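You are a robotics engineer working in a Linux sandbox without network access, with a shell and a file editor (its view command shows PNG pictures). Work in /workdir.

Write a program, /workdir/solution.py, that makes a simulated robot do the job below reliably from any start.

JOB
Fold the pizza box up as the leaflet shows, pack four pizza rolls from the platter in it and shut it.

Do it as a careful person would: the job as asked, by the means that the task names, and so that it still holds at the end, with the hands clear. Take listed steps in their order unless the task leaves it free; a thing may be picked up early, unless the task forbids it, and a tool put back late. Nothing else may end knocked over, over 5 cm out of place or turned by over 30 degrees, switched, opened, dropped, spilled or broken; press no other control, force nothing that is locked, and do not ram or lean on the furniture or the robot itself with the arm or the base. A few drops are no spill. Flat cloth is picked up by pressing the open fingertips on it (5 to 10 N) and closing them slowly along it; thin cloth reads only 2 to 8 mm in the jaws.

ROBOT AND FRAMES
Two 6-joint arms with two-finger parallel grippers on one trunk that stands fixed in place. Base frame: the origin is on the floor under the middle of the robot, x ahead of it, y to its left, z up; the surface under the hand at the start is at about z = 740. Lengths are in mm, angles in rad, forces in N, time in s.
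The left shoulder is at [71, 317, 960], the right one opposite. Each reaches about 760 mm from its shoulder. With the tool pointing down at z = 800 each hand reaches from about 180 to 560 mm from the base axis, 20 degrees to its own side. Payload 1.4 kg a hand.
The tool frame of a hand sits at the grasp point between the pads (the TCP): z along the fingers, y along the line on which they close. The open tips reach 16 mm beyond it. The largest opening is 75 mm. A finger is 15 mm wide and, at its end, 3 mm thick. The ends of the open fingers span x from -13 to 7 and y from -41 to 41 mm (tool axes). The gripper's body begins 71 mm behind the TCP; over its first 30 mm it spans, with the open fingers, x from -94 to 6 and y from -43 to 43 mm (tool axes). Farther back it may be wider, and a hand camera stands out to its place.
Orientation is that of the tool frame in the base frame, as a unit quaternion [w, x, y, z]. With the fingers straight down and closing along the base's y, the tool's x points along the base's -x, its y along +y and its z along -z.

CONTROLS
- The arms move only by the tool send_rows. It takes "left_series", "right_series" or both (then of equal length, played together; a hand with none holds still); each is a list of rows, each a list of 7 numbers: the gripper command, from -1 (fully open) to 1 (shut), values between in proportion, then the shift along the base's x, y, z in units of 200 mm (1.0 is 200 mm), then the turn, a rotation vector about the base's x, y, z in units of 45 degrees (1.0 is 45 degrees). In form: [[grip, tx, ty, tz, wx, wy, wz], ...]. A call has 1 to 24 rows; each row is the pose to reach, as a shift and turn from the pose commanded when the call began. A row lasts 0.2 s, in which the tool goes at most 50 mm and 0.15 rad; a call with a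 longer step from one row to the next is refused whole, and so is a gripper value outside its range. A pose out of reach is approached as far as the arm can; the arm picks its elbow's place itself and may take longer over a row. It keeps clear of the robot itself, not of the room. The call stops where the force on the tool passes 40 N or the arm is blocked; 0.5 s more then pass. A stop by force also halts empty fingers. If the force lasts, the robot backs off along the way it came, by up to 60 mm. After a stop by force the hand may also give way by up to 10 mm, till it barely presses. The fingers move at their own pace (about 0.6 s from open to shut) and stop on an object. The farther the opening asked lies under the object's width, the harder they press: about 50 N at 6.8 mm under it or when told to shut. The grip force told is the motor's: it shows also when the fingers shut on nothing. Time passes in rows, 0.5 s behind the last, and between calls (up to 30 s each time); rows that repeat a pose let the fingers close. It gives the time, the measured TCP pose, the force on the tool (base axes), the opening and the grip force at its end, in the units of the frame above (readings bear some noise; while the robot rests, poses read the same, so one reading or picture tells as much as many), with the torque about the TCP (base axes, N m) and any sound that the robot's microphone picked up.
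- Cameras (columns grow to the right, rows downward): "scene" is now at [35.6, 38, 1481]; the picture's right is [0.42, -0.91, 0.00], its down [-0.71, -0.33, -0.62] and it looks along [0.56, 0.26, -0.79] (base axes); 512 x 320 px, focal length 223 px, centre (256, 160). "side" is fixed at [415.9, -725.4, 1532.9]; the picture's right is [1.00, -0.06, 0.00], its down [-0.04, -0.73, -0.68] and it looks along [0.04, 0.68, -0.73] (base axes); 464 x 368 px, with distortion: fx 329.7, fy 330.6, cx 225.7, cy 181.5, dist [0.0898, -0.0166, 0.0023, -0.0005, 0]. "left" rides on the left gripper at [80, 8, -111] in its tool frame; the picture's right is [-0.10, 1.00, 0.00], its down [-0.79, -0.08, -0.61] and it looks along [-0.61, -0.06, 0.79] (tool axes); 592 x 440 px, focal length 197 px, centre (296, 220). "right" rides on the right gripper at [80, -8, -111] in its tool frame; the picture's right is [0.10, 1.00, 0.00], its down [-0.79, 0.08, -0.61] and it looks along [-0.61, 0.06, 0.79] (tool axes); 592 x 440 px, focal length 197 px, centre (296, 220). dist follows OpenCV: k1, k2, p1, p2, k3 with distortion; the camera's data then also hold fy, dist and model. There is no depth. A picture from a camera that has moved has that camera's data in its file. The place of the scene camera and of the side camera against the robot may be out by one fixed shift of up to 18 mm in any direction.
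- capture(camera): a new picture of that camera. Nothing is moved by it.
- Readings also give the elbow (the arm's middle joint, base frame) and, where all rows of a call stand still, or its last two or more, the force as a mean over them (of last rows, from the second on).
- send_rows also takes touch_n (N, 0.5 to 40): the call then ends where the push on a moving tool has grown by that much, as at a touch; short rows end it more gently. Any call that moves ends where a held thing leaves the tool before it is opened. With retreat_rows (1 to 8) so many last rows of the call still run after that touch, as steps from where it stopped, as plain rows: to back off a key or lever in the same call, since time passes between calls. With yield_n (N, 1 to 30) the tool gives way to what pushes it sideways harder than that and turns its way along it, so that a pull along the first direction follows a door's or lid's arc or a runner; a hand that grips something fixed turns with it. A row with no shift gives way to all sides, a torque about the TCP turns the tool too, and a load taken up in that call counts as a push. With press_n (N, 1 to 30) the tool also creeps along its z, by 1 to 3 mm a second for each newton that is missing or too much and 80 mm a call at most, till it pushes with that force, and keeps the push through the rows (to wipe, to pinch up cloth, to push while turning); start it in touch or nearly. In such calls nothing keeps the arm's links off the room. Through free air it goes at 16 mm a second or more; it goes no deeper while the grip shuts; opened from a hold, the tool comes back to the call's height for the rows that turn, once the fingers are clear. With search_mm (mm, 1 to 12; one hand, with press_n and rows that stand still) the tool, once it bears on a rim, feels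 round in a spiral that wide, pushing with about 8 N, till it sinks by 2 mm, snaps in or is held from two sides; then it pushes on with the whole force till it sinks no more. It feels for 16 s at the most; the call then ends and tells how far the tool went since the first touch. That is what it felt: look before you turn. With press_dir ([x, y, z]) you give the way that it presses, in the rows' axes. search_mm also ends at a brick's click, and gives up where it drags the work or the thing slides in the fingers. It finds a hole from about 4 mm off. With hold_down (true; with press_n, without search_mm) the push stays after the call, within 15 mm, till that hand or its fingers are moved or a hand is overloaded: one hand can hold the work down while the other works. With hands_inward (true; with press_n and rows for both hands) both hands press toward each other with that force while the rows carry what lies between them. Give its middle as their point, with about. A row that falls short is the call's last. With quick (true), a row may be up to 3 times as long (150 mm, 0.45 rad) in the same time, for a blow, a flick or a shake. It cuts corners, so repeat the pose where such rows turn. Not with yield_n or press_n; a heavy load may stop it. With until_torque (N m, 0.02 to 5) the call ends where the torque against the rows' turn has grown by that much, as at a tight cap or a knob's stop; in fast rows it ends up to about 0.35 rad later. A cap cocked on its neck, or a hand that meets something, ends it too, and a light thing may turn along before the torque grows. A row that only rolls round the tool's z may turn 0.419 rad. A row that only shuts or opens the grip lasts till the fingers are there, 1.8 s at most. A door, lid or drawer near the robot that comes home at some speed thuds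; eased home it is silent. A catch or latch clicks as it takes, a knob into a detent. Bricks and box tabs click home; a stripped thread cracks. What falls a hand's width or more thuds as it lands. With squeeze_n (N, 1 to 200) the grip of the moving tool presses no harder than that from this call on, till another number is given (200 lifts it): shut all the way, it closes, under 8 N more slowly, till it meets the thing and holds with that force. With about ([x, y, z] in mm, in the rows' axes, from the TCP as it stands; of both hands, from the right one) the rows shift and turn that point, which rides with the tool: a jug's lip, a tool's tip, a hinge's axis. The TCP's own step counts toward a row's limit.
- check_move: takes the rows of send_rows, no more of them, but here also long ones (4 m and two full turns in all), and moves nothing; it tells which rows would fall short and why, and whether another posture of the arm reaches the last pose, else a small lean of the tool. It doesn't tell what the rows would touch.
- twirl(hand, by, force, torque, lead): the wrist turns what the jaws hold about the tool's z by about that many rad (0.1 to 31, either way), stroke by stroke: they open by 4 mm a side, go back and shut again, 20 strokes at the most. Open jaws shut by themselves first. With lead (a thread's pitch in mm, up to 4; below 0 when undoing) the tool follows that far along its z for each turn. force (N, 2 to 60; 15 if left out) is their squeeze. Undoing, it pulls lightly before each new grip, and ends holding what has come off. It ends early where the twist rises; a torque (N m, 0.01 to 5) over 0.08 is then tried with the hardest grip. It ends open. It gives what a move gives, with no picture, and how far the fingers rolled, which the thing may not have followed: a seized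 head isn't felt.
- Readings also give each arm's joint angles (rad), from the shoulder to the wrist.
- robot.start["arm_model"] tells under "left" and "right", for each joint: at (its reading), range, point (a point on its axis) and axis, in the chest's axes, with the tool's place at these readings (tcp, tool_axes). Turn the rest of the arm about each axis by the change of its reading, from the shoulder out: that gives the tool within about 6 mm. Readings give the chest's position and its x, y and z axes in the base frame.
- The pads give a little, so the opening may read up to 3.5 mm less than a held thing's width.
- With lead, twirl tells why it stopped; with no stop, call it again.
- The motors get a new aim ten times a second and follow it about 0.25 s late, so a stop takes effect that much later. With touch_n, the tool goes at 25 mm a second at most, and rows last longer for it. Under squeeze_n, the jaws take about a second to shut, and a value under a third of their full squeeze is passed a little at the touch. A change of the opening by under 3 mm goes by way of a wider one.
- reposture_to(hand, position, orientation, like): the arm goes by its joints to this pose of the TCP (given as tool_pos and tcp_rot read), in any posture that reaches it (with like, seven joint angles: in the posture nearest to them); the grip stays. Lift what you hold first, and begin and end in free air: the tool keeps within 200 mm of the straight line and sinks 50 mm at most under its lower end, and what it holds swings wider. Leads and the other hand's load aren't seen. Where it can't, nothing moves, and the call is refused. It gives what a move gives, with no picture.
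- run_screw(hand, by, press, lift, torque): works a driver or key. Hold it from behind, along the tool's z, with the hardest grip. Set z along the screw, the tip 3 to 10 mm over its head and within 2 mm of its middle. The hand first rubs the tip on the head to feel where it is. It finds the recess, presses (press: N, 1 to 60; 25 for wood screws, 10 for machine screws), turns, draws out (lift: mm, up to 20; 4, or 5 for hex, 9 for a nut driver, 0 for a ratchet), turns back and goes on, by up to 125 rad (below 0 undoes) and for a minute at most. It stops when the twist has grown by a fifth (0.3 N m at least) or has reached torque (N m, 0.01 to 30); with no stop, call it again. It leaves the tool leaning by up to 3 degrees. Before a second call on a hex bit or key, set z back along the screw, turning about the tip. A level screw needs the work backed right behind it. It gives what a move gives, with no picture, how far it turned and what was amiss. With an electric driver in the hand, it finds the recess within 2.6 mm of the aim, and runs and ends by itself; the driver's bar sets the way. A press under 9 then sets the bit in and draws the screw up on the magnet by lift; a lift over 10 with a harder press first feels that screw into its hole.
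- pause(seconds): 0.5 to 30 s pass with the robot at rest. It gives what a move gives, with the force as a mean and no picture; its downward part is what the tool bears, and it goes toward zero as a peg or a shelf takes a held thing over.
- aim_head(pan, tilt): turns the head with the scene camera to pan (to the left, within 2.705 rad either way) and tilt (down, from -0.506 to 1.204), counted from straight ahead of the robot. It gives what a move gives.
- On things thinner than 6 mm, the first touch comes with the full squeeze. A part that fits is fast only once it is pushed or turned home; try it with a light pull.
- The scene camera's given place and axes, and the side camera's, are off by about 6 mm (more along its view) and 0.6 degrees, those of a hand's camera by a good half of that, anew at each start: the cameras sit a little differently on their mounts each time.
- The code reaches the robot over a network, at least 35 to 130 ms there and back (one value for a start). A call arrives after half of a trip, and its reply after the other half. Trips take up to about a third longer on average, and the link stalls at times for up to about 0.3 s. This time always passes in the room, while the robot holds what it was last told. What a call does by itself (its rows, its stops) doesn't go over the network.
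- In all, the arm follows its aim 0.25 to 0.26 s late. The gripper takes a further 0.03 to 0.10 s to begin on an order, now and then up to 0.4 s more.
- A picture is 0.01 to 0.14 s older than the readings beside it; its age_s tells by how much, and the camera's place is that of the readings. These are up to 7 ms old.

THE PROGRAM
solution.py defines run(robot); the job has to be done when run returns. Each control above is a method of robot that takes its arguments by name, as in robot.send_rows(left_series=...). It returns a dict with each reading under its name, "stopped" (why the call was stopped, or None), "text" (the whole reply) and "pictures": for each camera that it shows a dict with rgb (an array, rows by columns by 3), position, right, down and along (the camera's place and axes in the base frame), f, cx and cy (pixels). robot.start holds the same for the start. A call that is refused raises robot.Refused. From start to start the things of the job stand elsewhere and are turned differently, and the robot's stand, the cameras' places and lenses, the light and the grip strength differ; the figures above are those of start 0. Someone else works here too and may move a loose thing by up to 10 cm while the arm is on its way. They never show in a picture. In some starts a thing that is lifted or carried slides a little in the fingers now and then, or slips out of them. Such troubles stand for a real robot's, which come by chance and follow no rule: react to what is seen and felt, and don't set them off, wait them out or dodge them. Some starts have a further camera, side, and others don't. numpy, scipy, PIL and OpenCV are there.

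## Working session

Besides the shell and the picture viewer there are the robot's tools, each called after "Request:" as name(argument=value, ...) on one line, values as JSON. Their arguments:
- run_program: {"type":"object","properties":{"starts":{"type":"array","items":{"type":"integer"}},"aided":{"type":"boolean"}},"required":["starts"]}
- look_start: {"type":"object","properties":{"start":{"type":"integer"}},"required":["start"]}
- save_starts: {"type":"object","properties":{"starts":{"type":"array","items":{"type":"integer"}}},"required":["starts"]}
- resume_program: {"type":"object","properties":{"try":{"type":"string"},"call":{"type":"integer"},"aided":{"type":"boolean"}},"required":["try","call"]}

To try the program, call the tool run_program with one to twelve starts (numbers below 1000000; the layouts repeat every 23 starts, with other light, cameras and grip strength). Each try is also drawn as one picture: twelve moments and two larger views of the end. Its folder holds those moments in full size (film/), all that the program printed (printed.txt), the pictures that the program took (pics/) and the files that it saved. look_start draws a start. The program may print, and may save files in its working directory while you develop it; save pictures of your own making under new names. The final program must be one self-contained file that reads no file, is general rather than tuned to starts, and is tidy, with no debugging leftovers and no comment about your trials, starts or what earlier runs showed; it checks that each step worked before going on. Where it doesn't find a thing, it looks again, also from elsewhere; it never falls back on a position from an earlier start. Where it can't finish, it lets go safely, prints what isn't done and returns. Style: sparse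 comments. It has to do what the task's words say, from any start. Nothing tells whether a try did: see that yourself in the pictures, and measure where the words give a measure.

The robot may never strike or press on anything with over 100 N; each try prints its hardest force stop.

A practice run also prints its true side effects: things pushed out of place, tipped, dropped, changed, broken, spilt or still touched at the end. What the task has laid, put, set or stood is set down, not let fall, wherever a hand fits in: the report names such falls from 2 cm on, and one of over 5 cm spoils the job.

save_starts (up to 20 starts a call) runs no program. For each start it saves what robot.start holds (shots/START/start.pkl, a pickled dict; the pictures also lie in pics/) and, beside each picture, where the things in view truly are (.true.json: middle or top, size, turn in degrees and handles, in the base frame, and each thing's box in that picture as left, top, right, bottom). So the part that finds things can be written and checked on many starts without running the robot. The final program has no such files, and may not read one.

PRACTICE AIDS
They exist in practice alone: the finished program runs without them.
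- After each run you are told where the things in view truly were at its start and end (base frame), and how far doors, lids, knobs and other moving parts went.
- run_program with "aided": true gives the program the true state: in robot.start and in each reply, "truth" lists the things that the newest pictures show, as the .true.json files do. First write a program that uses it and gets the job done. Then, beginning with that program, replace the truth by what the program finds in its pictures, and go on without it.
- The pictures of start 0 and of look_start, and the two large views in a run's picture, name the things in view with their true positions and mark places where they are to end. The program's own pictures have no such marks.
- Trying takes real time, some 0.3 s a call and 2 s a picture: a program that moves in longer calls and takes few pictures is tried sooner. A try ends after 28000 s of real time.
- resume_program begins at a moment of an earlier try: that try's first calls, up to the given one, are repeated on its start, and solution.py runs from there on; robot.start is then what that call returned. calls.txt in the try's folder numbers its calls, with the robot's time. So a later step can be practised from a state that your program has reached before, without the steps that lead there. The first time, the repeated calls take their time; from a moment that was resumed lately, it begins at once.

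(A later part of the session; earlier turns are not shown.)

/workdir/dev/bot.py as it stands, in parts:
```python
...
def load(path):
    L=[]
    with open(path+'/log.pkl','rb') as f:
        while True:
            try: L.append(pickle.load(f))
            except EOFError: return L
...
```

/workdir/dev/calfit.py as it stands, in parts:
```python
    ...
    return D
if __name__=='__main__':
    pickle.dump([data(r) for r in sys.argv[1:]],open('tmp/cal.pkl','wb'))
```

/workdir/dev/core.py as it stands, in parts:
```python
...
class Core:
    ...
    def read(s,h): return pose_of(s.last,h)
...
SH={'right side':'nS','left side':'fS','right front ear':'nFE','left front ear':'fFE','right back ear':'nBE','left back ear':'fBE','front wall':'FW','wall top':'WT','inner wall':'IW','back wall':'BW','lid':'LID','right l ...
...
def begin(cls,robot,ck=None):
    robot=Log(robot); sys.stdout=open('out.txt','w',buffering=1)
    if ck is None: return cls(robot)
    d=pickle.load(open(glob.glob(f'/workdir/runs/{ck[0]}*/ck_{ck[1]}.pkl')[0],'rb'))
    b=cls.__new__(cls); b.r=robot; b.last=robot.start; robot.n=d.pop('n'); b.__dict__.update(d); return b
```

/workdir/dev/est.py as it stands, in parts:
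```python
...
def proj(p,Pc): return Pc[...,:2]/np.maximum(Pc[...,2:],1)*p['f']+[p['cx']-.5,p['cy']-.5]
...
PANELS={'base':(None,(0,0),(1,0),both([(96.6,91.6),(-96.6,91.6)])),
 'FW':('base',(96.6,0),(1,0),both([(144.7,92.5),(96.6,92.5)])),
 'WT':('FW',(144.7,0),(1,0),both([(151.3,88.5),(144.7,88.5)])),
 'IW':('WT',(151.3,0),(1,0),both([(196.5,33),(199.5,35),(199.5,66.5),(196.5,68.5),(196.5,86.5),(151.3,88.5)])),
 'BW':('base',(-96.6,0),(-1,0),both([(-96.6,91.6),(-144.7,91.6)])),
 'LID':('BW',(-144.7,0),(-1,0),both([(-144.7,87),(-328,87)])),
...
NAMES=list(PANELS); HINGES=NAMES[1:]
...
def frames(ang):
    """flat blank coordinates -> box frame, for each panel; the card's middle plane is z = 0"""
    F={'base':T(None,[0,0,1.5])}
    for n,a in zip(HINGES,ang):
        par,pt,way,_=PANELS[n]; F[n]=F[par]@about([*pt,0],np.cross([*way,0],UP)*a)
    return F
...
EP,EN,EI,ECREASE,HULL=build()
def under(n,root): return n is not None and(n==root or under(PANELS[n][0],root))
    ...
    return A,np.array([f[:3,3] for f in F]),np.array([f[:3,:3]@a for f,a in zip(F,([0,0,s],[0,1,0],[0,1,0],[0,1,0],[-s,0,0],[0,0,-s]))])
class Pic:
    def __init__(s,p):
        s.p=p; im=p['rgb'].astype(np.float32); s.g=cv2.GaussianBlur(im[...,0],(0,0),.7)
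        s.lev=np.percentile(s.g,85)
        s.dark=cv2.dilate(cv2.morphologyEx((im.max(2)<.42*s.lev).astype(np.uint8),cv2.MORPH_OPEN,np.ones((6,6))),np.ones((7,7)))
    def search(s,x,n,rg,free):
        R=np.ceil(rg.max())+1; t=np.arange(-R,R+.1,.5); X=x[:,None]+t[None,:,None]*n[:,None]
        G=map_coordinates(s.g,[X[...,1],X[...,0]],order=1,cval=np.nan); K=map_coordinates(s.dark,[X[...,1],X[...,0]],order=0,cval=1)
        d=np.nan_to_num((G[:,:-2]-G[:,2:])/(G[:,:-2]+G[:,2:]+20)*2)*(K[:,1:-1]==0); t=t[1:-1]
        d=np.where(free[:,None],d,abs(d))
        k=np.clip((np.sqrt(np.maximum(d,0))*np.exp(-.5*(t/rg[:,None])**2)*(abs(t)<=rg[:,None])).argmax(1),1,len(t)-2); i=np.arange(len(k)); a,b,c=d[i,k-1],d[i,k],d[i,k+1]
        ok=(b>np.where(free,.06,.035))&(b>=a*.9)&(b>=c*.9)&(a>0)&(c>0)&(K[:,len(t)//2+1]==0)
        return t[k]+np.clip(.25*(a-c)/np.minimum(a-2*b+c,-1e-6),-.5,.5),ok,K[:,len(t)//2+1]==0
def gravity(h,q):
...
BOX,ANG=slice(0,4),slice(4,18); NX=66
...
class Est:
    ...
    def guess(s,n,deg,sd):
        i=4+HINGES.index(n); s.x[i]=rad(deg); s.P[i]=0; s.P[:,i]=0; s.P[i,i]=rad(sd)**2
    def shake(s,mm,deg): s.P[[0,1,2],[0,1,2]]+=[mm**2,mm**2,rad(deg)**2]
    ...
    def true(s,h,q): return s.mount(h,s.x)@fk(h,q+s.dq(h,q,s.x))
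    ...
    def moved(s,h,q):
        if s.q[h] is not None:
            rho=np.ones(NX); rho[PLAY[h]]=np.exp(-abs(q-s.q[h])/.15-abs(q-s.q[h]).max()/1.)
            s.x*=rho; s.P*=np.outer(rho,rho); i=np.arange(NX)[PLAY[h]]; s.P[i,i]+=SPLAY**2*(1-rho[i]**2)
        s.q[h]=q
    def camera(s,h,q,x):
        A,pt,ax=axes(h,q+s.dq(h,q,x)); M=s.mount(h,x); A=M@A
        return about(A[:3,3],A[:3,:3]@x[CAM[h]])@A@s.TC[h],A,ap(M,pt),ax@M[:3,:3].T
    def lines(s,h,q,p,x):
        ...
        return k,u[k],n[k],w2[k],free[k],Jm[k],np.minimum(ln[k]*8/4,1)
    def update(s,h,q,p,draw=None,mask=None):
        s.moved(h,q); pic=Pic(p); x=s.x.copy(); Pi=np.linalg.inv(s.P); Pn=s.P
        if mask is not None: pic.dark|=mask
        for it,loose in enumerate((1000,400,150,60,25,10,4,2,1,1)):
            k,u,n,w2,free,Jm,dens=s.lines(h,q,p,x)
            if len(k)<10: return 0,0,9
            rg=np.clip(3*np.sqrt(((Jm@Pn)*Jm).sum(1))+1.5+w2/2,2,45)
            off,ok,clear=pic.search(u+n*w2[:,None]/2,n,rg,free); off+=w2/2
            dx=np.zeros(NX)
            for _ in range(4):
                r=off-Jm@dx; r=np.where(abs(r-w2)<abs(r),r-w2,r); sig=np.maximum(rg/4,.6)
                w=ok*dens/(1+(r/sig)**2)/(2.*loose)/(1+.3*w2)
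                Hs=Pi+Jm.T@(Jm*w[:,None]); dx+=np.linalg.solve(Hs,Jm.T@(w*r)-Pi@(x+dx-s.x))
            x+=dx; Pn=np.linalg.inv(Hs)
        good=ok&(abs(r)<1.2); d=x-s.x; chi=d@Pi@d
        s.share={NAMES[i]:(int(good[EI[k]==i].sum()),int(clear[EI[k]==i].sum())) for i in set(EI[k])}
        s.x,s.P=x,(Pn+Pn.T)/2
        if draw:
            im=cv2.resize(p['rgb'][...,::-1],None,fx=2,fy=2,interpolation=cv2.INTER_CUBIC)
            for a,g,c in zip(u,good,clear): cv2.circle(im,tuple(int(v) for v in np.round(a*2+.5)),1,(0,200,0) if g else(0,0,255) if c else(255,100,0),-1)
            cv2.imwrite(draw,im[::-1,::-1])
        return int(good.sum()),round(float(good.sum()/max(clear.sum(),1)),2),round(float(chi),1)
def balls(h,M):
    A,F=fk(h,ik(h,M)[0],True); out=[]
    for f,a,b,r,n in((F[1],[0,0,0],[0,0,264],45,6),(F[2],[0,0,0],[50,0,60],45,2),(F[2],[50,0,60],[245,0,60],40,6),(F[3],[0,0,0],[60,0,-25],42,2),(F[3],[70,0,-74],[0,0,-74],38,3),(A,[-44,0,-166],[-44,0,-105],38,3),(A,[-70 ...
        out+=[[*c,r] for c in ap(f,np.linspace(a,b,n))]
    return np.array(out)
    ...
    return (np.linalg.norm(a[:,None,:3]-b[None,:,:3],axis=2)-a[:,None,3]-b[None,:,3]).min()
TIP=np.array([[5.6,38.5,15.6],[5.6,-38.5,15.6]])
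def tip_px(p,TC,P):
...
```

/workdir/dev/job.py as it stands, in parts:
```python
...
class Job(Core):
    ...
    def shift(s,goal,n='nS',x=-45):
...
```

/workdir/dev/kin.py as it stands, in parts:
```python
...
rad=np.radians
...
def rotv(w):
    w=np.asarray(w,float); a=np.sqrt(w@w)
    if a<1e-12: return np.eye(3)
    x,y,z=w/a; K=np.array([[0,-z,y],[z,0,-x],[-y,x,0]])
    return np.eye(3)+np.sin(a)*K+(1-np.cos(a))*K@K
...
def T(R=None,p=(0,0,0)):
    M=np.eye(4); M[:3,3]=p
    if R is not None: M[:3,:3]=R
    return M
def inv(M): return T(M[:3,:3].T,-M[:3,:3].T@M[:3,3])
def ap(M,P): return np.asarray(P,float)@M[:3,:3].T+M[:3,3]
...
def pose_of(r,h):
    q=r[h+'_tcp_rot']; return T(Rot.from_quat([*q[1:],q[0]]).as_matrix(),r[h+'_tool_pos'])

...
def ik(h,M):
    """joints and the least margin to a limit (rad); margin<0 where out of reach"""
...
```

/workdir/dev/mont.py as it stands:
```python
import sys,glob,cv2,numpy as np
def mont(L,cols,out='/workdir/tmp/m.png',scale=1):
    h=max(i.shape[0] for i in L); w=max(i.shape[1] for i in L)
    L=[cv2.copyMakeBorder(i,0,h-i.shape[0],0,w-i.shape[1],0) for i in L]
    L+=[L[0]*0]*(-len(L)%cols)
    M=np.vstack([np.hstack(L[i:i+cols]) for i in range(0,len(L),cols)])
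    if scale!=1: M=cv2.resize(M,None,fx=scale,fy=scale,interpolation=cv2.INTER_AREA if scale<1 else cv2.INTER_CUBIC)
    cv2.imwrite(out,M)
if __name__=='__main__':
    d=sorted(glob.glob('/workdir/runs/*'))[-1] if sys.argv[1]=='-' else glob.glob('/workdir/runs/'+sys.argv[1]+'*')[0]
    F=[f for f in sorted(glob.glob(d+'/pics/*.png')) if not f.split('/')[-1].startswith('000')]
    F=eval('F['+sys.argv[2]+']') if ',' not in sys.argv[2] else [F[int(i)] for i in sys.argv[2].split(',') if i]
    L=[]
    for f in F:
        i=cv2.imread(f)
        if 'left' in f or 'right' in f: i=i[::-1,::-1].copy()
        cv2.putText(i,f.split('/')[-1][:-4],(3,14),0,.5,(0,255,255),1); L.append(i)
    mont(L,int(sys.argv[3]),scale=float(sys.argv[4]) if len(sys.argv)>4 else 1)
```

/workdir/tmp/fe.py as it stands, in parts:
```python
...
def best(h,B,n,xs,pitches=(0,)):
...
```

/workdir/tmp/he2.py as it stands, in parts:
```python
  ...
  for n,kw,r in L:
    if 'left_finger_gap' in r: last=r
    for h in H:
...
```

Request:
resume_program(try="039_start58", call=99, aided=true)

```text
start 58: the program ran to its end; ended at 378 s after 161 calls; force stops 0; side effects: none; picture: runs/043_start58/film.png
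truly, at the start (base frame, mm): pizza box middle [390.0, -195.0, 741.0], turned -178.0 degrees; pizza roll middle [379.0, 193.0, 754.0], turned -41.0 degrees; pizza box inside top [390.0, -197.0, 743.0], turned -178.0 degrees; pizza roll middle [506.0, 207.0, 754.0], turned -161.0 degrees; pizza roll middle [441.0, 264.0, 754.0], turned 119.0 degrees; pizza roll middle [444.0, 136.0, 754.0], turned 39.0 degrees; pizza box right front ear middle [270.0, -76.0, 741.0], turned to -0.0 degrees (shut 90.0, open 0.0); pizza box right side middle [274.0, -199.0, 741.0], turned to 0.0 degrees (shut 90.0, open 0.0); pizza box front wall middle [386.0, -74.0, 741.0], turned to -0.0 degrees (shut 90.0, open 0.0); pizza box wall top middle [385.0, -47.0, 741.0], turned to -0.0 degrees (shut 90.0, open 0.0); pizza box inner wall middle [384.0, -20.0, 741.0], turned to 0.0 degrees (shut 90.0, open 0.0); platter middle [443.0, 200.0, 745.0], turned -41.0 degrees; pizza box right back ear middle [278.0, -319.0, 741.0], turned to 0.0 degrees (shut 90.0, open 0.0); pizza box left front ear middle [501.0, -69.0, 741.0], turned to -0.0 degrees (shut 90.0, open 0.0); pizza box back wall middle [394.0, -316.0, 741.0], turned to -0.0 degrees (shut 90.0, open 0.0); pizza box left side middle [505.0, -192.0, 741.0], turned to 0.0 degrees (shut 90.0, open 0.0)
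truly, at the end (base frame, mm): pizza box middle [390.0, -176.0, 741.0], turned -178.0 degrees; pizza roll middle [379.0, 193.0, 754.0], turned -41.0 degrees; pizza box inside top [390.0, -178.0, 743.0], turned -178.0 degrees; pizza roll middle [506.0, 207.0, 754.0], turned -161.0 degrees; pizza roll middle [441.0, 264.0, 754.0], turned 119.0 degrees; pizza roll middle [444.0, 136.0, 754.0], turned 39.0 degrees; pizza box right back ear middle [324.0, -282.0, 768.0], turned to 67.4 degrees (shut 90.0, open 0.0); pizza box front wall middle [387.0, -56.0, 742.0], turned to 0.3 degrees (shut 90.0, open 0.0); pizza box right side middle [296.0, -179.0, 766.0], turned to 83.8 degrees (shut 90.0, open 0.0); pizza box right front ear middle [321.0, -77.0, 768.0], turned to 74.2 degrees (shut 90.0, open 0.0); pizza box wall top middle [386.0, -29.0, 744.0], turned to 33.9 degrees (shut 90.0, open 0.0); pizza box inner wall middle [385.0, -6.0, 759.0], turned to -0.8 degrees (shut 90.0, open 0.0); pizza box left front ear middle [484.0, -51.0, 765.0], turned to -4.2 degrees (shut 90.0, open 0.0); pizza box back wall middle [394.0, -297.0, 742.0], turned to 0.1 degrees (shut 90.0, open 0.0); pizza box left side middle [485.0, -174.0, 765.0], turned to 81.3 degrees (shut 90.0, open 0.0); pizza box left back ear middle [464.0, -277.0, 769.0], turned to 68.8 degrees (shut 90.0, open 0.0)
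truly, parts that move: pizza box right front ear turns from 90 (shut) to 0 (open) degrees: -0 at the start, -0.1 to 148.5 on the way, 74.2 at the end; pizza box right side turns from 90 (shut) to 0 (open) degrees: 0 at the start, 0 to 91.1 on the way, 83.8 at the end; pizza box front wall turns from 90 (shut) to 0 (open) degrees: -0 at the start, -0.7 to 4 on the way, 0.3 at the end; pizza box wall top turns from 90 (shut) to 0 (open) degrees: -0 at the start, -0 to 60.9 on the way, 33.9 at the end; pizza box inner wall turns from 90 (shut) to 0 (open) degrees: 0 at the start, -0.8 to 13.5 on the way, -0.8 at the end; pizza box right back ear turns from 90 (shut) to 0 (open) degrees: 0 at the start, 0 to 149.6 on the way, 67.4 at the end; pizza box left front ear turns from 90 (shut) to 0 (open) degrees: -0 at the start, -8.7 to -0 on the way, -4.2 at the end; pizza box back wall turns from 90 (shut) to 0 (open) degrees: -0 at the start, -2.2 to 7.3 on the way, 0.1 at the end
```

```bash
cd /workdir; dev/o
```

```text
nFE 0 0 162 t149.1 r[59.  82.8 32.6] ph90 g2.2/52 F[ 1. -1. -1.] box[ 355 -210  742],-11,0 nFE=148 nS=89
ear nFE 68.0 71.5
nFE 0 0 148 t167.2 r[69.  73.8 32.8] ph90 g2.2/52 F[ 1. -1.  0.] box[ 352 -205  749],-14,4 nFE=144 nS=87
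ear nFE 70.0 74.2
nFE 0 0 148 t183.6 r[66.8 74.5 32. ] ph90 g2.2/52 F[ 1. -1. -2.] box[ 345 -210  750],-16,4 nFE=145 nS=87
ear nFE 72.0 74.2
  choose -1.87 right (1, 16, 162) 0.02 90
fFE 1 16 162 t207.6 r[ 37.7 -64.3  19.7] ph90 g0.0/37 F[-1.  1.  0.] box[ 324 -227  742],-14,0 fS=65 fFE=-5
  look 28 r [90, 118, 136, 108, 137, 136, 103, 118, 125] (183, 0.75, 29.8) hand [ 3.8 -0.6 -1.3] box [-10.  -11.9   3.8] fFE:89/-5 fS:75/65 nFE:71/74 nS:87/84 fBE:-0/-5
ear fFE 89.0 -5.1
  look 29 r [44, 41, 33] (99, 0.48, 3.5) hand [-1.8  1.9  0.6] box [-4.5  0.6 -0.8] fBE:-0/-5 fS:74/65 nS:87/84 fFE:89/-5
fBE 1 0 162 t229.4 r[-48.4 -87.9  33.9] ph90 g2.2/52 F[-0.  2.  1.] box[ 391 -211  742],-39,0 fBE=137 fS=92
  look 30 r [-56, -78, -74, -46, -52, -55, -44, -38, -55] (46, 0.21, 4.7) hand [ 4.1 -5.8 -5.6] box [ 0.4 14.2 -3.9] fBE:63/66 fS:74/82 nS:87/83 fFE:89/-5 nFE:71/74
ear fBE 63.0 65.5
  look 31 r [-85, -74, -64] (55, 0.18, 1.5) hand [-3.   1.2 -0.1] box [10.7  2.9 -3.5] fBE:63/66 fS:74/82 nS:87/83 nFE:71/74
fBE 1 0 162 t248.8 r[-52.2 -86.3  32.3] ph90 g1.9/52 F[-0. -1. -1.] box[ 382 -212  749],-39,3 fBE=145 fS=86
  look 32 r [-62, -65, -77, -52, -67, -54, -54, -57, -54] (47, 0.19, 3.6) hand [1.5 0.3 1.4] box [ 8.4 10.6 -2.1] fBE:67/70 fS:74/82 nS:87/82 nFE:71/74 fFE:89/-5
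ear fBE 67.0 69.5
  look 33 r [-77, -62, -58] (50, 0.18, 1.6) hand [ 4.3 -1.  -2.5] box [ 8.1  1.8 -0.6] fBE:67/70 fS:74/82 nS:87/82 nFE:71/74 fFE:89/-5
fBE 1 0 162 t267.6 r[-51.5 -85.5  33.5] ph90 g1.9/52 F[1. 0. 1.] box[ 392 -203  747],-42,2 fBE=144 fS=85
  look 34 r [-58, -63, -76, -60, -51, -70, -56, -49, -57] (52, 0.2, 6.9) hand [-10.4   0.9   3.2] box [ 1.6 21.9 -4.4] fBE:58/69 fS:73/82 nS:87/82 nFE:71/74
ear fBE 58.0 68.7
  choose -0.15 right (0, 16, 162) 0.14 -18
  look 35 r [-31, 48, 54] (100, 0.57, 8.1) hand [-2.4  2.9  5.4] box [32.8 -1.7 -5.5] nS:87/82 fBE:59/69 fS:73/82 nFE:71/74
REACH right -0.04
   > 279.0 ['right hand out of reach, approached as far as the arm can: row 2 (row 2: joint 6 at its end (1 is at the shoulder); short by 9.0 mm and 0.017 rad)']
   > 281.4 ['right hand out of reach, approached as far as the arm can: row 1 (row 1: joint 6 at its end (1 is at the shoulder); short by 4.0 mm and 0.0 rad)']
nBE 0 16 162 t289.4 r[-56.1  79.9  35. ] ph90 g1.9/52 F[ 2. -1.  2.] box[ 365 -125  744],-9,2 nBE=136 nS=89
  look 36 r [-123, -136, -105, -129, -135, -130, -107, -92, -94] (69, 0.17, 8.6) hand [-7.6  1.3 -1.5] box [-22.7  15.9   6.7] nBE:75/61 fBE:59/69 nS:84/84 fS:73/81 nFE:71/74
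ear nBE 75.0 61.3
  look 37 r [-131, -97, -94] (64, 0.16, 1.4) hand [ 0.1 -5.3  0.9] box [0.2 1.5 2. ] nBE:76/61 fBE:59/69 fS:73/81 nFE:71/74
nBE 0 0 162 t307.0 r[-63.7  81.4  34.3] ph89 g1.9/52 F[-1.  0.  2.] box[ 362 -124  749],-10,4 nBE=150 nS=86
  look 38 r [-107, -113, -102, -87, -104, -101, -88, -81, -88] (87, 0.2, 9.5) hand [-13.5  -2.2  -5.4] box [-17.9  -1.6   0.6] nBE:85/72 nS:83/84 fBE:59/69 fS:73/81 nFE:71/74 FW:0/3
ear nBE 85.0 72.3
  look 39 r [-92, -58, -55] (53, 0.19, 2.9) hand [11.2  7.8 -0.2] box [-5.3 11.8  4.6] nBE:85/72 nFE:71/74 fBE:59/69 fS:73/81 FW:0/3
shifted t323.9 r[-105.6   21.1   27.9] ph76 g2.2/52 F[ 3. -0. -0.] box[ 387 -174  741],2,0 nS=83
  look 40 r [49, 52, 47] (134, 0.46, 5.3) hand [ 6.8  9.  -0.9] box [ 2.8 13.7  3.3] nS:84/83 nBE:85/72 nFE:71/74 fBE:61/69 fS:73/81
  look 41 l [188, 177, 169] (247, 0.68, 2.5) hand [ 0.3 -0.4 -4.2] box [ 1.3  1.2 -0.1] nFE:71/74 fFE:89/-4 fS:73/81 nBE:84/72 fBE:61/69
  look 42 l [173, 185, 182] (260, 0.66, 2.3) hand [ 0.9  0.5 -1.5] box [1.8 0.2 0.1] nFE:71/74 fFE:89/-4 fS:73/81 nBE:84/72 fBE:61/69
  look 43 l [115, 105, 100] (147, 0.7, 2.4) hand [-1.2 -0.5  1.3] box [ 1.  0. -0.] nFE:71/74 fFE:89/-4 fS:74/81 nBE:84/72 fBE:61/69
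MARK ears 227
front (0, -20) (-68, 1, 0)
RESYNC [-7.7 -5.5 -6.4]
  look 44 r [100, 107, 96] (136, 0.74, 2.0) hand [1.1 4.9 1.7] box [-1.9  3.9 -0.3] nBE:84/72 fFE:89/-4 nFE:71/74 fBE:61/69
  look 45 l [107, 97, 92] (164, 0.6, 8.0) hand [6.  1.2 2. ] box [ 2.2 -2.2 -2.9] nBE:84/53 fFE:89/-4 nFE:71/74 fBE:61/69
pitched t352.5 r[-73.8  90.   30.4] ph84 g2.2/53 F[0. 4. 5.] box[ 387 -175  754],3,7 nS=84 fFE=-4 nFE=74
under t354.5 l[ 5.4 89.1 11.4] ph45 g0.0/35 F[-1.  1.  2.] box[ 387 -175  754],3,7 nS=84 fFE=-4 nFE=74
down t355.6 r[-70.4  90.   26.1] ph84 g2.2/52 F[-2.  1. 10.] box[ 388 -175  750],2,5 IW=5 WT=6 nS=89 FW=4 fFE=-4 nFE=74
(86, 25) t356.6 l[ 3.4 92.1 18. ] ph47 g0.0/35 F[ 1.  1. -4.] box[ 388 -175  753],2,7 IW=6 WT=7 nS=91 FW=4 fFE=-4 nFE=74
(80, 40) t357.6 l[ 2.4 91.6 26.7] ph48 g0.0/35 F[ 1.  1. -3.] box[ 388 -175  753],2,7 IW=9 WT=10 nS=91 FW=4 fFE=-4 nFE=74
(68, 55) t358.5 l[ 1.7 87.7 35.3] ph50 g0.0/35 F[ 0.  4. -4.] box[ 388 -175  753],2,7 IW=13 WT=16 nS=91 FW=4 fFE=-4 nFE=74
(53, 69) t359.7 l[ 4.  71.9 51. ] ph50 g0.0/35 F[ 1.  2. -3.] box[ 389 -176  753],1,7 IW=14 WT=39 nS=91 FW=4 fFE=-4 nFE=74
(35, 79) t360.9 l[ 4.6 57.1 58.8] ph50 g0.0/34 F[-1.  3. -3.] box[ 390 -177  753],1,7 IW=13 WT=61 nS=91 FW=4 nFE=74 fFE=-4
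(15, 85) t362.1 l[ 5.6 20.9 81.3] ph47 g0.0/35 F[-2.  2.  1.] box[ 391 -177  742],1,1 nS=84 WT=34 nFE=74 fFE=-4 fS=81
(-6, 85) t363.3 l[ 3.6 -4.  87.1] ph45 g0.0/35 F[-2.  2.  1.] box[ 391 -177  742],1,1 nS=84 nFE=74 WT=34 fFE=-4 fS=81
(-24, 77) t364.3 l[  4.  -21.7  79.9] ph45 g0.0/35 F[-2.  2.  0.] box[ 391 -176  742],1,0 nS=84 nFE=74 WT=34 fFE=-4 fS=81
((-35, 64), (1.5, 36)) t365.9 l[  5.6 -33.7  67.6] ph52 g46.6/0 F[-5.  6.  2.] box[ 391 -176  742],1,0 nS=84 nFE=74 WT=34 fFE=-4 fS=81
((-39, 50), (1.5, 24)) t367.6 l[  5.6 -37.4  54. ] ph57 g48.5/0 F[-1.  2.  1.] box[ 391 -176  742],1,0 nS=84 nFE=74 WT=34 fFE=-4 fS=81
((-36, 35), (1.5, 17)) t368.7 l[  6. -35.  39.] ph64 g41.4/0 F[ 2. -2.  0.] box[ 391 -176  742],1,0 WT=34 nFE=74 nS=84 fFE=-4 fS=81
((-27, 23), (1.5, 16)) t369.9 l[  5.6 -26.9  26.9] ph76 g29.6/0 F[-6.  7.  2.] box[ 391 -176  742],1,0 WT=34 nFE=74 nS=84 fFE=-4 fS=81
((-15, 16), (1.5, 15)) t370.8 l[  5.7 -14.6  18.7] ph86 g16.6/0 F[-7.  7.  1.] box[ 391 -176  742],1,0 WT=34 nFE=74 nS=84 fFE=-4 fS=81
((-8, 14), (1.5, 14)) t372.1 l[ 6.6 -7.  16.9] ph90 g8.9/0 F[-2.  2. -0.] box[ 390 -176  742],1,0 WT=34 nFE=74 nS=84 fFE=-4 fS=81
shut t373.3 l[ 6.6 -3.2 17.3] ph90 g0.0/39 F[-0.  2. -0.] box[ 391 -176  742],1,0 WT=34 nFE=74 nS=84 fFE=-4 fS=81
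open t374.3 l[ 6.9 -3.3 16.1] ph90 g35.1/0 F[ 0. -1. -1.] box[ 391 -176  742],1,0 WT=34 nFE=74 nS=84 fFE=-4 fS=81
  look 46 l [79, 82, 71] (125, 0.62, 2.8) hand [-4.5  1.7 -1.4] box [1.1 0.5 1.9] nBE:84/53 nS:88/84 FW:91/0 nFE:87/74 WT:90/34 IW:90/-1 fFE:90/-4 fS:88/81 fBE:61/69
end t378.3 r[-66.4  97.1  72.2] ph85 g30.0/0 F[-0. -0. -2.] box[ 390 -176  741],2,0 nS=84 nFE=74 WT=34 fFE=-4 fS=81
MARK front 260
```

```bash
cd /workdir; cat > tmp/col.py <<'E'
import sys,glob; sys.path.insert(0,'dev')
from core import *
from mont import mont
def classes(rgb):
    im=cv2.GaussianBlur(rgb.astype(np.float32),(0,0),1.2); R,G,B=im.transpose(2,0,1); v=im.max(2)
    blue=(B-R)/(B+R+10); green=(G-(R+B)/2)/(G+10); lev=np.percentile(R,97); white=(R>.85*lev)&(R<250)
    return blue-np.median(blue[white]),green-np.median(green[white]),R/lev,v/lev
ims=[]
P=[pickle.load(open(f'shots/{i}/start.pkl','rb'))['pictures'][c] for i,c in zip(range(0,23,3),itertools.cycle(['scene','right']))]
for run in('039','043','037_start35'):
    L=[r for n,kw,r in load(glob.glob('runs/'+run+'*')[0]) if n=='capture']; P+=[list(L[k]['pictures'].values())[0] for k in(5,12)][:2 if run!='039' else 0]
for p in P:
    b,g,r,v=classes(p['rgb']); t=(b>.13)&(v>.2); c=(abs(b)<.1)&(abs(g)<.05)&(r>.36)
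    o=p['rgb'][...,::-1].copy(); o[t]=o[t]*.5+[127,0,0]; o[c]=o[c]*.5+[0,127,127]; ims.append(cv2.resize(o,(400,280)))
    print(np.percentile(b[t],[5,50,95]).round(2).tolist(),np.percentile(b[c],[5,50,95]).round(2).tolist())
mont(ims,4)
E
python3 tmp/col.py
```

```text
[0.14, 0.15, 0.16] [-0.08, -0.02, 0.04]
[0.13, 0.15, 0.17] [-0.05, -0.01, 0.03]
[0.14, 0.15, 0.16] [-0.07, -0.01, 0.01]
[0.15, 0.16, 0.17] [-0.06, -0.01, 0.03]
[0.13, 0.14, 0.15] [-0.06, -0.01, 0.01]
[0.15, 0.17, 0.19] [-0.05, 0.0, 0.03]
[0.15, 0.17, 0.19] [-0.06, 0.01, 0.06]
[0.15, 0.16, 0.17] [-0.07, -0.0, 0.03]
[0.14, 0.16, 0.17] [-0.07, 0.0, 0.06]
[0.14, 0.17, 0.19] [-0.03, 0.0, 0.04]
[0.14, 0.17, 0.18] [-0.04, 0.01, 0.03]
[0.15, 0.18, 0.19] [-0.04, 0.0, 0.02]
```

View /workdir/tmp/m.png

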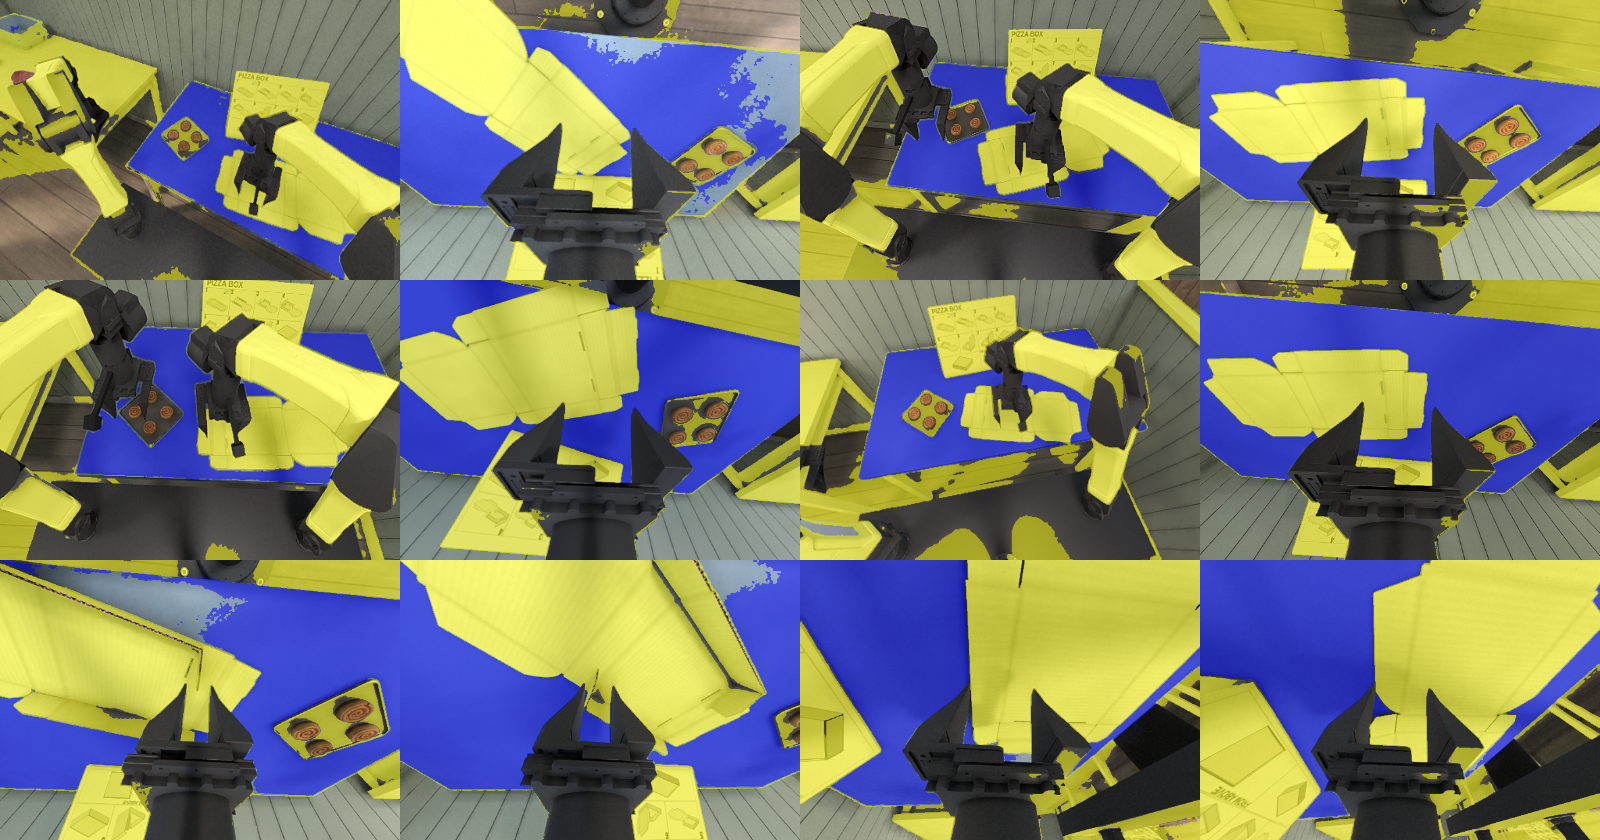

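```bash
cd /workdir; python3 - <<'E'
p='dev/est.py'; t=open(p).read()
a=t.index("class Pic:"); b=t.index("    def search(s,x,n,rg,free):")
t=t[:a]+'''def colours(rgb):
    """masks of the blue table and of whitish things, whatever the colour cast"""
    R,G,B=cv2.GaussianBlur(rgb.astype(np.float32),(0,0),1.2).transpose(2,0,1); lev=np.percentile(R,97); white=(R>.85*lev)&(R<250)
    blue=(B-R)/(B+R+10); green=(G-(R+B)/2)/(G+10); blue-=np.median(blue[white]); green-=np.median(green[white])
    return (blue>.1)&(B>.3*lev),(blue<.085)&(blue>-.11)&(abs(green)<.05)&(R>.45*lev)
def samples(ang):
    """points on the card, and points on the table around it"""
    F=frames(ang); g=np.stack(np.meshgrid(np.arange(-396,240,16.),np.arange(-168,169,16.)),-1).reshape(-1,2); on=[]; foot=np.zeros((340,640),np.uint8)
    for n,(nn,c) in zip(NAMES,HULL):
        k=(g@nn.T-c).max(1)<-3; on.append(ap(F[n],np.c_[g[k],np.zeros(k.sum())]))
        cv2.fillPoly(foot,[np.int32(ap(F[n],[(*v,0) for v in PANELS[n][3]])[:,:2]+[400,170])],1)
    d=cv2.distanceTransform(1-foot,cv2.DIST_L2,3)[np.int_(g[:,1]+170),np.int_(g[:,0]+400)]; k=(d>4)&(d<36)
    return np.vstack(on),np.c_[g[k],np.zeros(k.sum())]
def locate(pic,C,ang,around,reach,turn,count=4):
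    """the likeliest places (x, y, yaw) of the box in a picture"""
    on,off=samples(ang); P=np.vstack([on,off]); ring=np.arange(len(P))>=len(on); Ci=inv(C); h,w=pic.g.shape
    table,card=(m&(pic.hidden==0) for m in colours(pic.p['rgb'])); value=np.pad(np.float32([card-3.*table,1.5*table-.7*card]),((0,0),(1,1),(1,1)))
    def rate(centre,reach,step,turn,dturn):
        d=np.arange(-reach,reach+.1,step); xy=np.stack(np.meshgrid(d,d),-1).reshape(-1,2)+centre[:2]; out=[]; shift=np.float32(np.c_[xy,np.full(len(xy),740)]@Ci[:3,:3].T+Ci[:3,3])
        for a in centre[2]+rad(np.arange(-turn,turn+.1,dturn)):
            u=proj(pic.p,shift[:,None]+np.float32(P@(Ci[:3,:3]@rotv([0,0,a])).T)[None])+1.5
            out.append(np.c_[value[np.int_(ring),np.clip(u[...,1],0,h+1).astype(int),np.clip(u[...,0],0,w+1).astype(int)].sum(1),xy,np.full(len(xy),a)])
        return np.vstack(out)
    rated=rate(np.array(around),reach,14,turn,5); best=[]
    for k in range(count):
        top=rated[rated[:,0].argmax(),1:]; fine=rate(top,12,4,4.5,1.5); best.append(fine[fine[:,0].argmax()])
        rated=rated[np.linalg.norm((rated[:,1:]-top)*[1,1,150],axis=1)>40]
    return sorted(best,key=lambda t:-t[0])
class Pic:
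    def __init__(s,p,hidden):
        s.p=p; s.hidden=hidden; im=p['rgb'].astype(np.float32); s.g=cv2.GaussianBlur(im[...,0],(0,0),.7)
        s.lev=np.percentile(s.g,85)
        s.dark=hidden|cv2.dilate(cv2.morphologyEx((im.max(2)<.42*s.lev).astype(np.uint8),cv2.MORPH_OPEN,np.ones((6,6))),np.ones((7,7)))
'''+t[b:]
t=t.replace("        return t[k]+np.clip(.25*(a-c)/np.minimum(a-2*b+c,-1e-6),-.5,.5),ok,K[:,len(t)//2+1]==0","        return t[k]+np.clip(.25*(a-c)/np.minimum(a-2*b+c,-1e-6),-.5,.5),ok*b,K[:,len(t)//2+1]==0")
a=t.index("    def update(s,h,q,p,"); b=t.index("def balls(")
t=t[:a]+'''    def place(s,xya,mm,deg):
        s.x[:3]=xya; s.P[:3]=0; s.P[:,:3]=0; s.shake(mm,deg)
    def update(s,h,q,pic,skip=(),start=None,draw=None):
        """fits the card's outline to a picture; gives the points that fit, their share and the surprise"""
        x=(s.x if start is None else start).copy(); Pi=np.linalg.inv(s.P); Pn=s.P; use=np.array([not any(under(n,r) for r in skip) for n in NAMES])
        for loose in(1000,400,150,60,25,10,4,2,1,1):
            k,u,n,w2,free,Jm,dens=s.lines(h,q,pic.p,x)
            if len(k)<10: return 0,0,9
            rg=np.clip(3*np.sqrt(((Jm@Pn)*Jm).sum(1))+1.5+w2/2,2,45)
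            if start is not None: rg=np.minimum(rg,6+w2/2)
            off,ok,clear=pic.search(u+n*w2[:,None]/2,n,rg,free); off+=w2/2; ok=(ok>0)&use[EI[k]]; clear&=use[EI[k]]
            dx=np.zeros(NX)
            for _ in range(4):
                r=off-Jm@dx; r=np.where(abs(r-w2)<abs(r),r-w2,r); sig=np.maximum(rg/4,.6)
                w=ok*dens/(1+(r/sig)**2)/(2.*loose)/(1+.3*w2)
                Hs=Pi+Jm.T@(Jm*w[:,None]); dx+=np.linalg.solve(Hs,Jm.T@(w*r)-Pi@(x+dx-s.x))
            x+=dx; Pn=np.linalg.inv(Hs)
        good=ok&(abs(r)<1.2); d=x-s.x; chi=d@Pi@d
        s.share={NAMES[i]:(int(good[EI[k]==i].sum()),int(clear[EI[k]==i].sum())) for i in set(EI[k])}
        s.x,s.P=x,(Pn+Pn.T)/2
        if draw:
            im=cv2.resize(pic.p['rgb'][...,::-1],None,fx=2,fy=2,interpolation=cv2.INTER_CUBIC)
            for a,g,c in zip(u,good,clear): cv2.circle(im,tuple(int(v) for v in np.round(a*2+.5)),1,(0,200,0) if g else(0,0,255) if c else(255,100,0),-1)
            cv2.imwrite(draw,im[::-1,::-1])
        return int(good.sum()),round(float(good.sum()/max(clear.sum(),1)),2),round(float(chi),1)
    def scan(s,h,q,pic,name,angles):
        """how well the picture shows the outline with one hinge at each of these angles"""
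        x=s.x.copy(); j=HINGES.index(name); out=[]
        for a in angles:
            x[4+j]=rad(a); k,u,n,w2,free,_,dens=s.lines(h,q,pic.p,x)
            if len(k)==0: out.append(0); continue
            off,edge,clear=pic.search(u+n*w2[:,None]/2,n,2.5+w2/2,free); r=np.maximum(abs(off)-w2/2,0)
            out.append((dens*(np.minimum(edge/.12,1)*np.exp(-r**2/8)-.5*clear)).sum())
        return np.array(out)
'''+t[t.index("TIP=np.array"):]
open(p,'w').write(t)
E
cat > tmp/loc.py <<'E'
import sys,glob,time; sys.path.insert(0,'dev')
from core import *
def shots(run,ck):
    d=glob.glob('runs/'+run+'*')[0]; e0=pickle.load(open(glob.glob('runs/'+ck[0]+'*')[0]+f'/ck_{ck[1]}.pkl','rb'))['e']; th={}
    for n,kw,r in load(d):
        if 'left_finger_gap' in r: last=r
        fresh={t['name'].replace('pizza box ',''):t for t in r.get('truth') or []}; th.update(fresh)
        if n!='capture' or kw['camera'] not in e0.TC: continue
        h=kw['camera']; e=copy.deepcopy(e0); q=ik(h,pose_of(last,h))[0]; e.moved(h,q); b=th['pizza box']
        if b['tilt']>1 : continue
        A={SH[k]:t['now'] for k,t in th.items() if k in SH}
        for k in HINGES: e.guess(k,A.get(k,0),1.5)
        p=r['pictures'][h]; yield last['t'],h,q,Pic(p,np.zeros(p['rgb'].shape[:2],np.uint8)),e,np.array([*b['centre'][:2],rad(b['yaw']%360-90)]),A,[SH[k] for k in fresh if k in SH]
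if __name__=='__main__':
  rng=np.random.default_rng(0); bad=0;N=0; t0=time.time()
  for run in('039','043'):
    for t,h,q,pic,e,X,A,_ in list(shots(run,('043','ears')))[::2]:
        X0=X+[*rng.uniform(-80,80,2),rng.uniform(-.5,.5)]; c=locate(pic,e.camera(h,q,e.x)[0],e.x[ANG],X0,126,40); res=[]
        for v in c:
            f=copy.deepcopy(e); f.place(v[1:],8,3); n,share,chi=f.update(h,q,pic); res.append((n*(1.5-.5/max(share,.1))-.3*chi,n,share,f))
        b=max(res,key=lambda t:t[0]); err=(b[-1].x[:3]-X)*[1,1,57.3]; N+=1
        if abs(err).max()>6 or b[2]<.7: bad+=1; print(run,t,h,'coarse',(c[0][1:]-X)*[1,1,57.3],[round(v[0]) for v in c],'fine',err,b[1:3],[round(r[0]) for r in res])
  print(bad,N,(time.time()-t0)/N)
E
python3 tmp/loc.py
```

```text
039 3.4 right coarse [ -0.1 -16.8   0.7] [382, 375, 359, 345] fine [ 0.4 -8.7 -0.1] (154, 0.99) [152, 78, 61, 18]
039 279.4 right coarse [ 0.3 -5.8  1.2] [329, 305, 291, 288] fine [3.4 9.  0.2] (176, 0.95) [164, 157, 59, 170]
039 401.8 right coarse [ 0.  -2.8  0.4] [228, 218, 194, 190] fine [12.  -3.7 -0.2] (128, 0.94) [122, 122, 119, 121]
039 435.4 right coarse [11.6 -3.3 -1.6] [227, 214, 209, 195] fine [-16.8   4.7   1.8] (127, 0.95) [120, 121, 113, -30]
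039 475.7 right coarse [-0.9 -1.6  1.6] [568, 516, 458, 413] fine [ 0.5 10.3  1.1] (344, 0.93) [312, 327, 293, -101]
043 174.6 right coarse [-4.4 -7.2 -0.3] [340, 314, 310, 286] fine [ 2.  14.7  0.2] (214, 0.86) [176, 193, 191, 190]
043 218.7 right coarse [-119.8   30.8   28.2] [314, 299, 297, 293] fine [ -2.7 -13.6   0.2] (121, 0.7) [-68, -60, -74, 92]
043 237.9 right coarse [4.5 1.1 1.6] [417, 378, 367, 336] fine [  4.7 -10.8   0.3] (280, 0.92) [259, 263, 258, 265]
043 277.3 right coarse [  3.3 -10.    1.6] [275, 262, 261, 238] fine [13.9 -6.7  0.2] (151, 0.87) [132, 12, -5, 137]
043 297.2 right coarse [ 0.6 -5.4  1.7] [468, 396, 361, 344] fine [ -2.2 -15.1   0.7] (312, 0.89) [281, 290, -123, -148]
043 333.5 left coarse [-0.  -6.6  0.2] [557, 444, 429, 374] fine [13.4 -3.3  0.8] (307, 0.89) [283, 285, 281, 278]
043 336.5 left coarse [54.1  6.1 23. ] [341, 334, 330, 318] fine [168.7 -37.9  -8.3] (23, 0.09) [-83, -87, -81, -116]
043 350.8 left coarse [30.1 -0.2  7.6] [471, 452, 450, 438] fine [28.  -2.2 12.1] (103, 0.27) [-38, -50, -92, -52]
13 44 0.910051394592632
```

```bash
cd /workdir; cat > tmp/scan.py <<'E'
import sys; sys.path.insert(0,'tmp')
from loc import *
N=bad=0; t0=time.time(); errs=[]
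for run in('039','040','043'):
    for t,h,q,pic,e,X,A,seen in list(shots(run,('043','ears')))[1::2]:
        e.place(X,8,2); f=copy.deepcopy(e); n,share,chi=f.update(h,q,pic)
        if share<.7: print('skip',run,t,share); continue
        F=frames(f.x[ANG]); tcp=(inv(f.box())@f.true(h,q))[:3,3]
        near=sorted(seen,key=lambda k:np.linalg.norm(ap(F[k],[*np.mean(PANELS[k][3],0),0])-tcp))
        for k in [k for k in near if k not in('WT','LID','BW','FW','IW')][:1]:
            g=copy.deepcopy(e); g.guess(k,40,1); g.update(h,q,pic,skip=[k]); an=np.arange(-9,112,3.); sc=g.scan(h,q,pic,k,an); a=an[sc.argmax()]
            margin=sc.max()-sc[abs(an-a)>14].max(); g2=copy.deepcopy(e); g2.guess(k,a,3); st=g.x.copy(); st[4+HINGES.index(k)]=rad(a); r=g2.update(h,q,pic,start=st); N+=1
            i=4+HINGES.index(k); err=g2.ang(k)-A[k]; errs.append(err)
            if abs(err)>4 or margin<4: bad+=abs(err)>4; print(run,t,k,'true',A[k],'scan',a,'fit',g2.ang(k).round(1),'sd',np.degrees(g2.P[i,i]**.5).round(1),'margin',margin.round(1),g2.share.get(k),r)
print(bad,N,(time.time()-t0)/N,np.median(np.abs(errs)))
E
python3 tmp/scan.py
```

```text
039 6.5 nBE true 0.0 scan 6.0 fit 4.8 sd 1.9 margin 4.9 (17, 17) (282, 0.97, 1.2)
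039 62.6 nS true 81.2 scan 111.0 fit 109.2 sd 0.8 margin 0.8 (23, 46) (154, 0.7, 0.7)
039 78.0 nS true 83.5 scan 108.0 fit 100.6 sd 1.2 margin 5.5 (46, 46) (199, 0.83, 9.4)
039 86.7 nS true 82.5 scan 90.0 fit 91.7 sd 0.5 margin 36.2 (45, 45) (282, 0.97, 2.3)
039 154.4 nFE true 84.6 scan 81.0 fit 80.6 sd 0.8 margin 13.4 (19, 35) (268, 0.85, 2.1)
039 231.1 fBE true -4.7 scan 0.0 fit 0.9 sd 1.9 margin 6.7 (3, 5) (107, 0.82, 1.2)
039 271.2 fBE true 73.8 scan 75.0 fit 76.4 sd 1.0 margin 2.5 (17, 23) (294, 0.9, 1.8)
039 314.4 fW true 5.1 scan 3.0 fit 4.0 sd 2.4 margin 3.6 (51, 51) (118, 1.0, 0.4)
039 374.9 fW true 84.3 scan 93.0 fit 92.8 sd 0.9 margin 10.6 (26, 49) (127, 0.85, 0.3)
040 176.9 fFE true 67.8 scan 72.0 fit 72.2 sd 0.6 margin 3.6 (25, 29) (229, 0.92, 0.9)
040 293.3 fW true 0.2 scan 6.0 fit 5.1 sd 2.7 margin 12.0 (40, 40) (183, 0.92, 1.0)
040 308.0 fW true 0.2 scan 12.0 fit 10.0 sd 2.7 margin 12.7 (40, 40) (183, 0.95, 1.5)
040 323.7 fW true 0.2 scan 9.0 fit 7.4 sd 2.6 margin 17.8 (43, 43) (178, 0.93, 1.3)
040 339.6 fW true 0.2 scan -6.0 fit -4.9 sd 2.3 margin 10.0 (51, 51) (204, 0.95, 1.1)
040 355.2 fW true 0.4 scan 9.0 fit 7.4 sd 2.7 margin 14.0 (40, 40) (176, 0.92, 2.0)
040 370.2 fW true 4.1 scan -6.0 fit -5.9 sd 2.5 margin 3.8 (48, 51) (199, 0.92, 13.2)
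040 399.7 fW true 13.8 scan 21.0 fit 19.8 sd 2.3 margin 1.5 (14, 21) (157, 0.84, 5.7)
040 412.9 fW true 20.2 scan 21.0 fit 20.7 sd 2.0 margin 4.0 (32, 32) (190, 0.95, 1.9)
040 426.2 fW true 15.2 scan 9.0 fit 8.9 sd 2.8 margin 2.5 (22, 27) (161, 0.84, 9.1)
040 441.7 fW true 25.6 scan 27.0 fit 26.9 sd 1.8 margin 3.2 (29, 29) (165, 0.89, 1.2)
040 454.1 fW true 18.8 scan 12.0 fit 12.8 sd 2.7 margin 4.5 (17, 18) (164, 0.87, 1.8)
040 467.2 fW true 25.9 scan 18.0 fit 18.8 sd 2.7 margin 4.0 (24, 26) (174, 0.92, 1.5)
040 591.3 FL true 20.4 scan 18.0 fit 19.0 sd 2.0 margin 3.5 (54, 55) (217, 0.92, 4.2)
043 294.1 nBE true 61.3 scan 57.0 fit 56.4 sd 0.8 margin 9.5 (22, 31) (261, 0.83, 1.0)
043 347.1 nBE true 72.3 scan 69.0 fit 69.2 sd 2.4 margin 2.5 (6, 10) (154, 0.91, 0.3)
19 72 0.8532255159484016 1.8143321360921334
```

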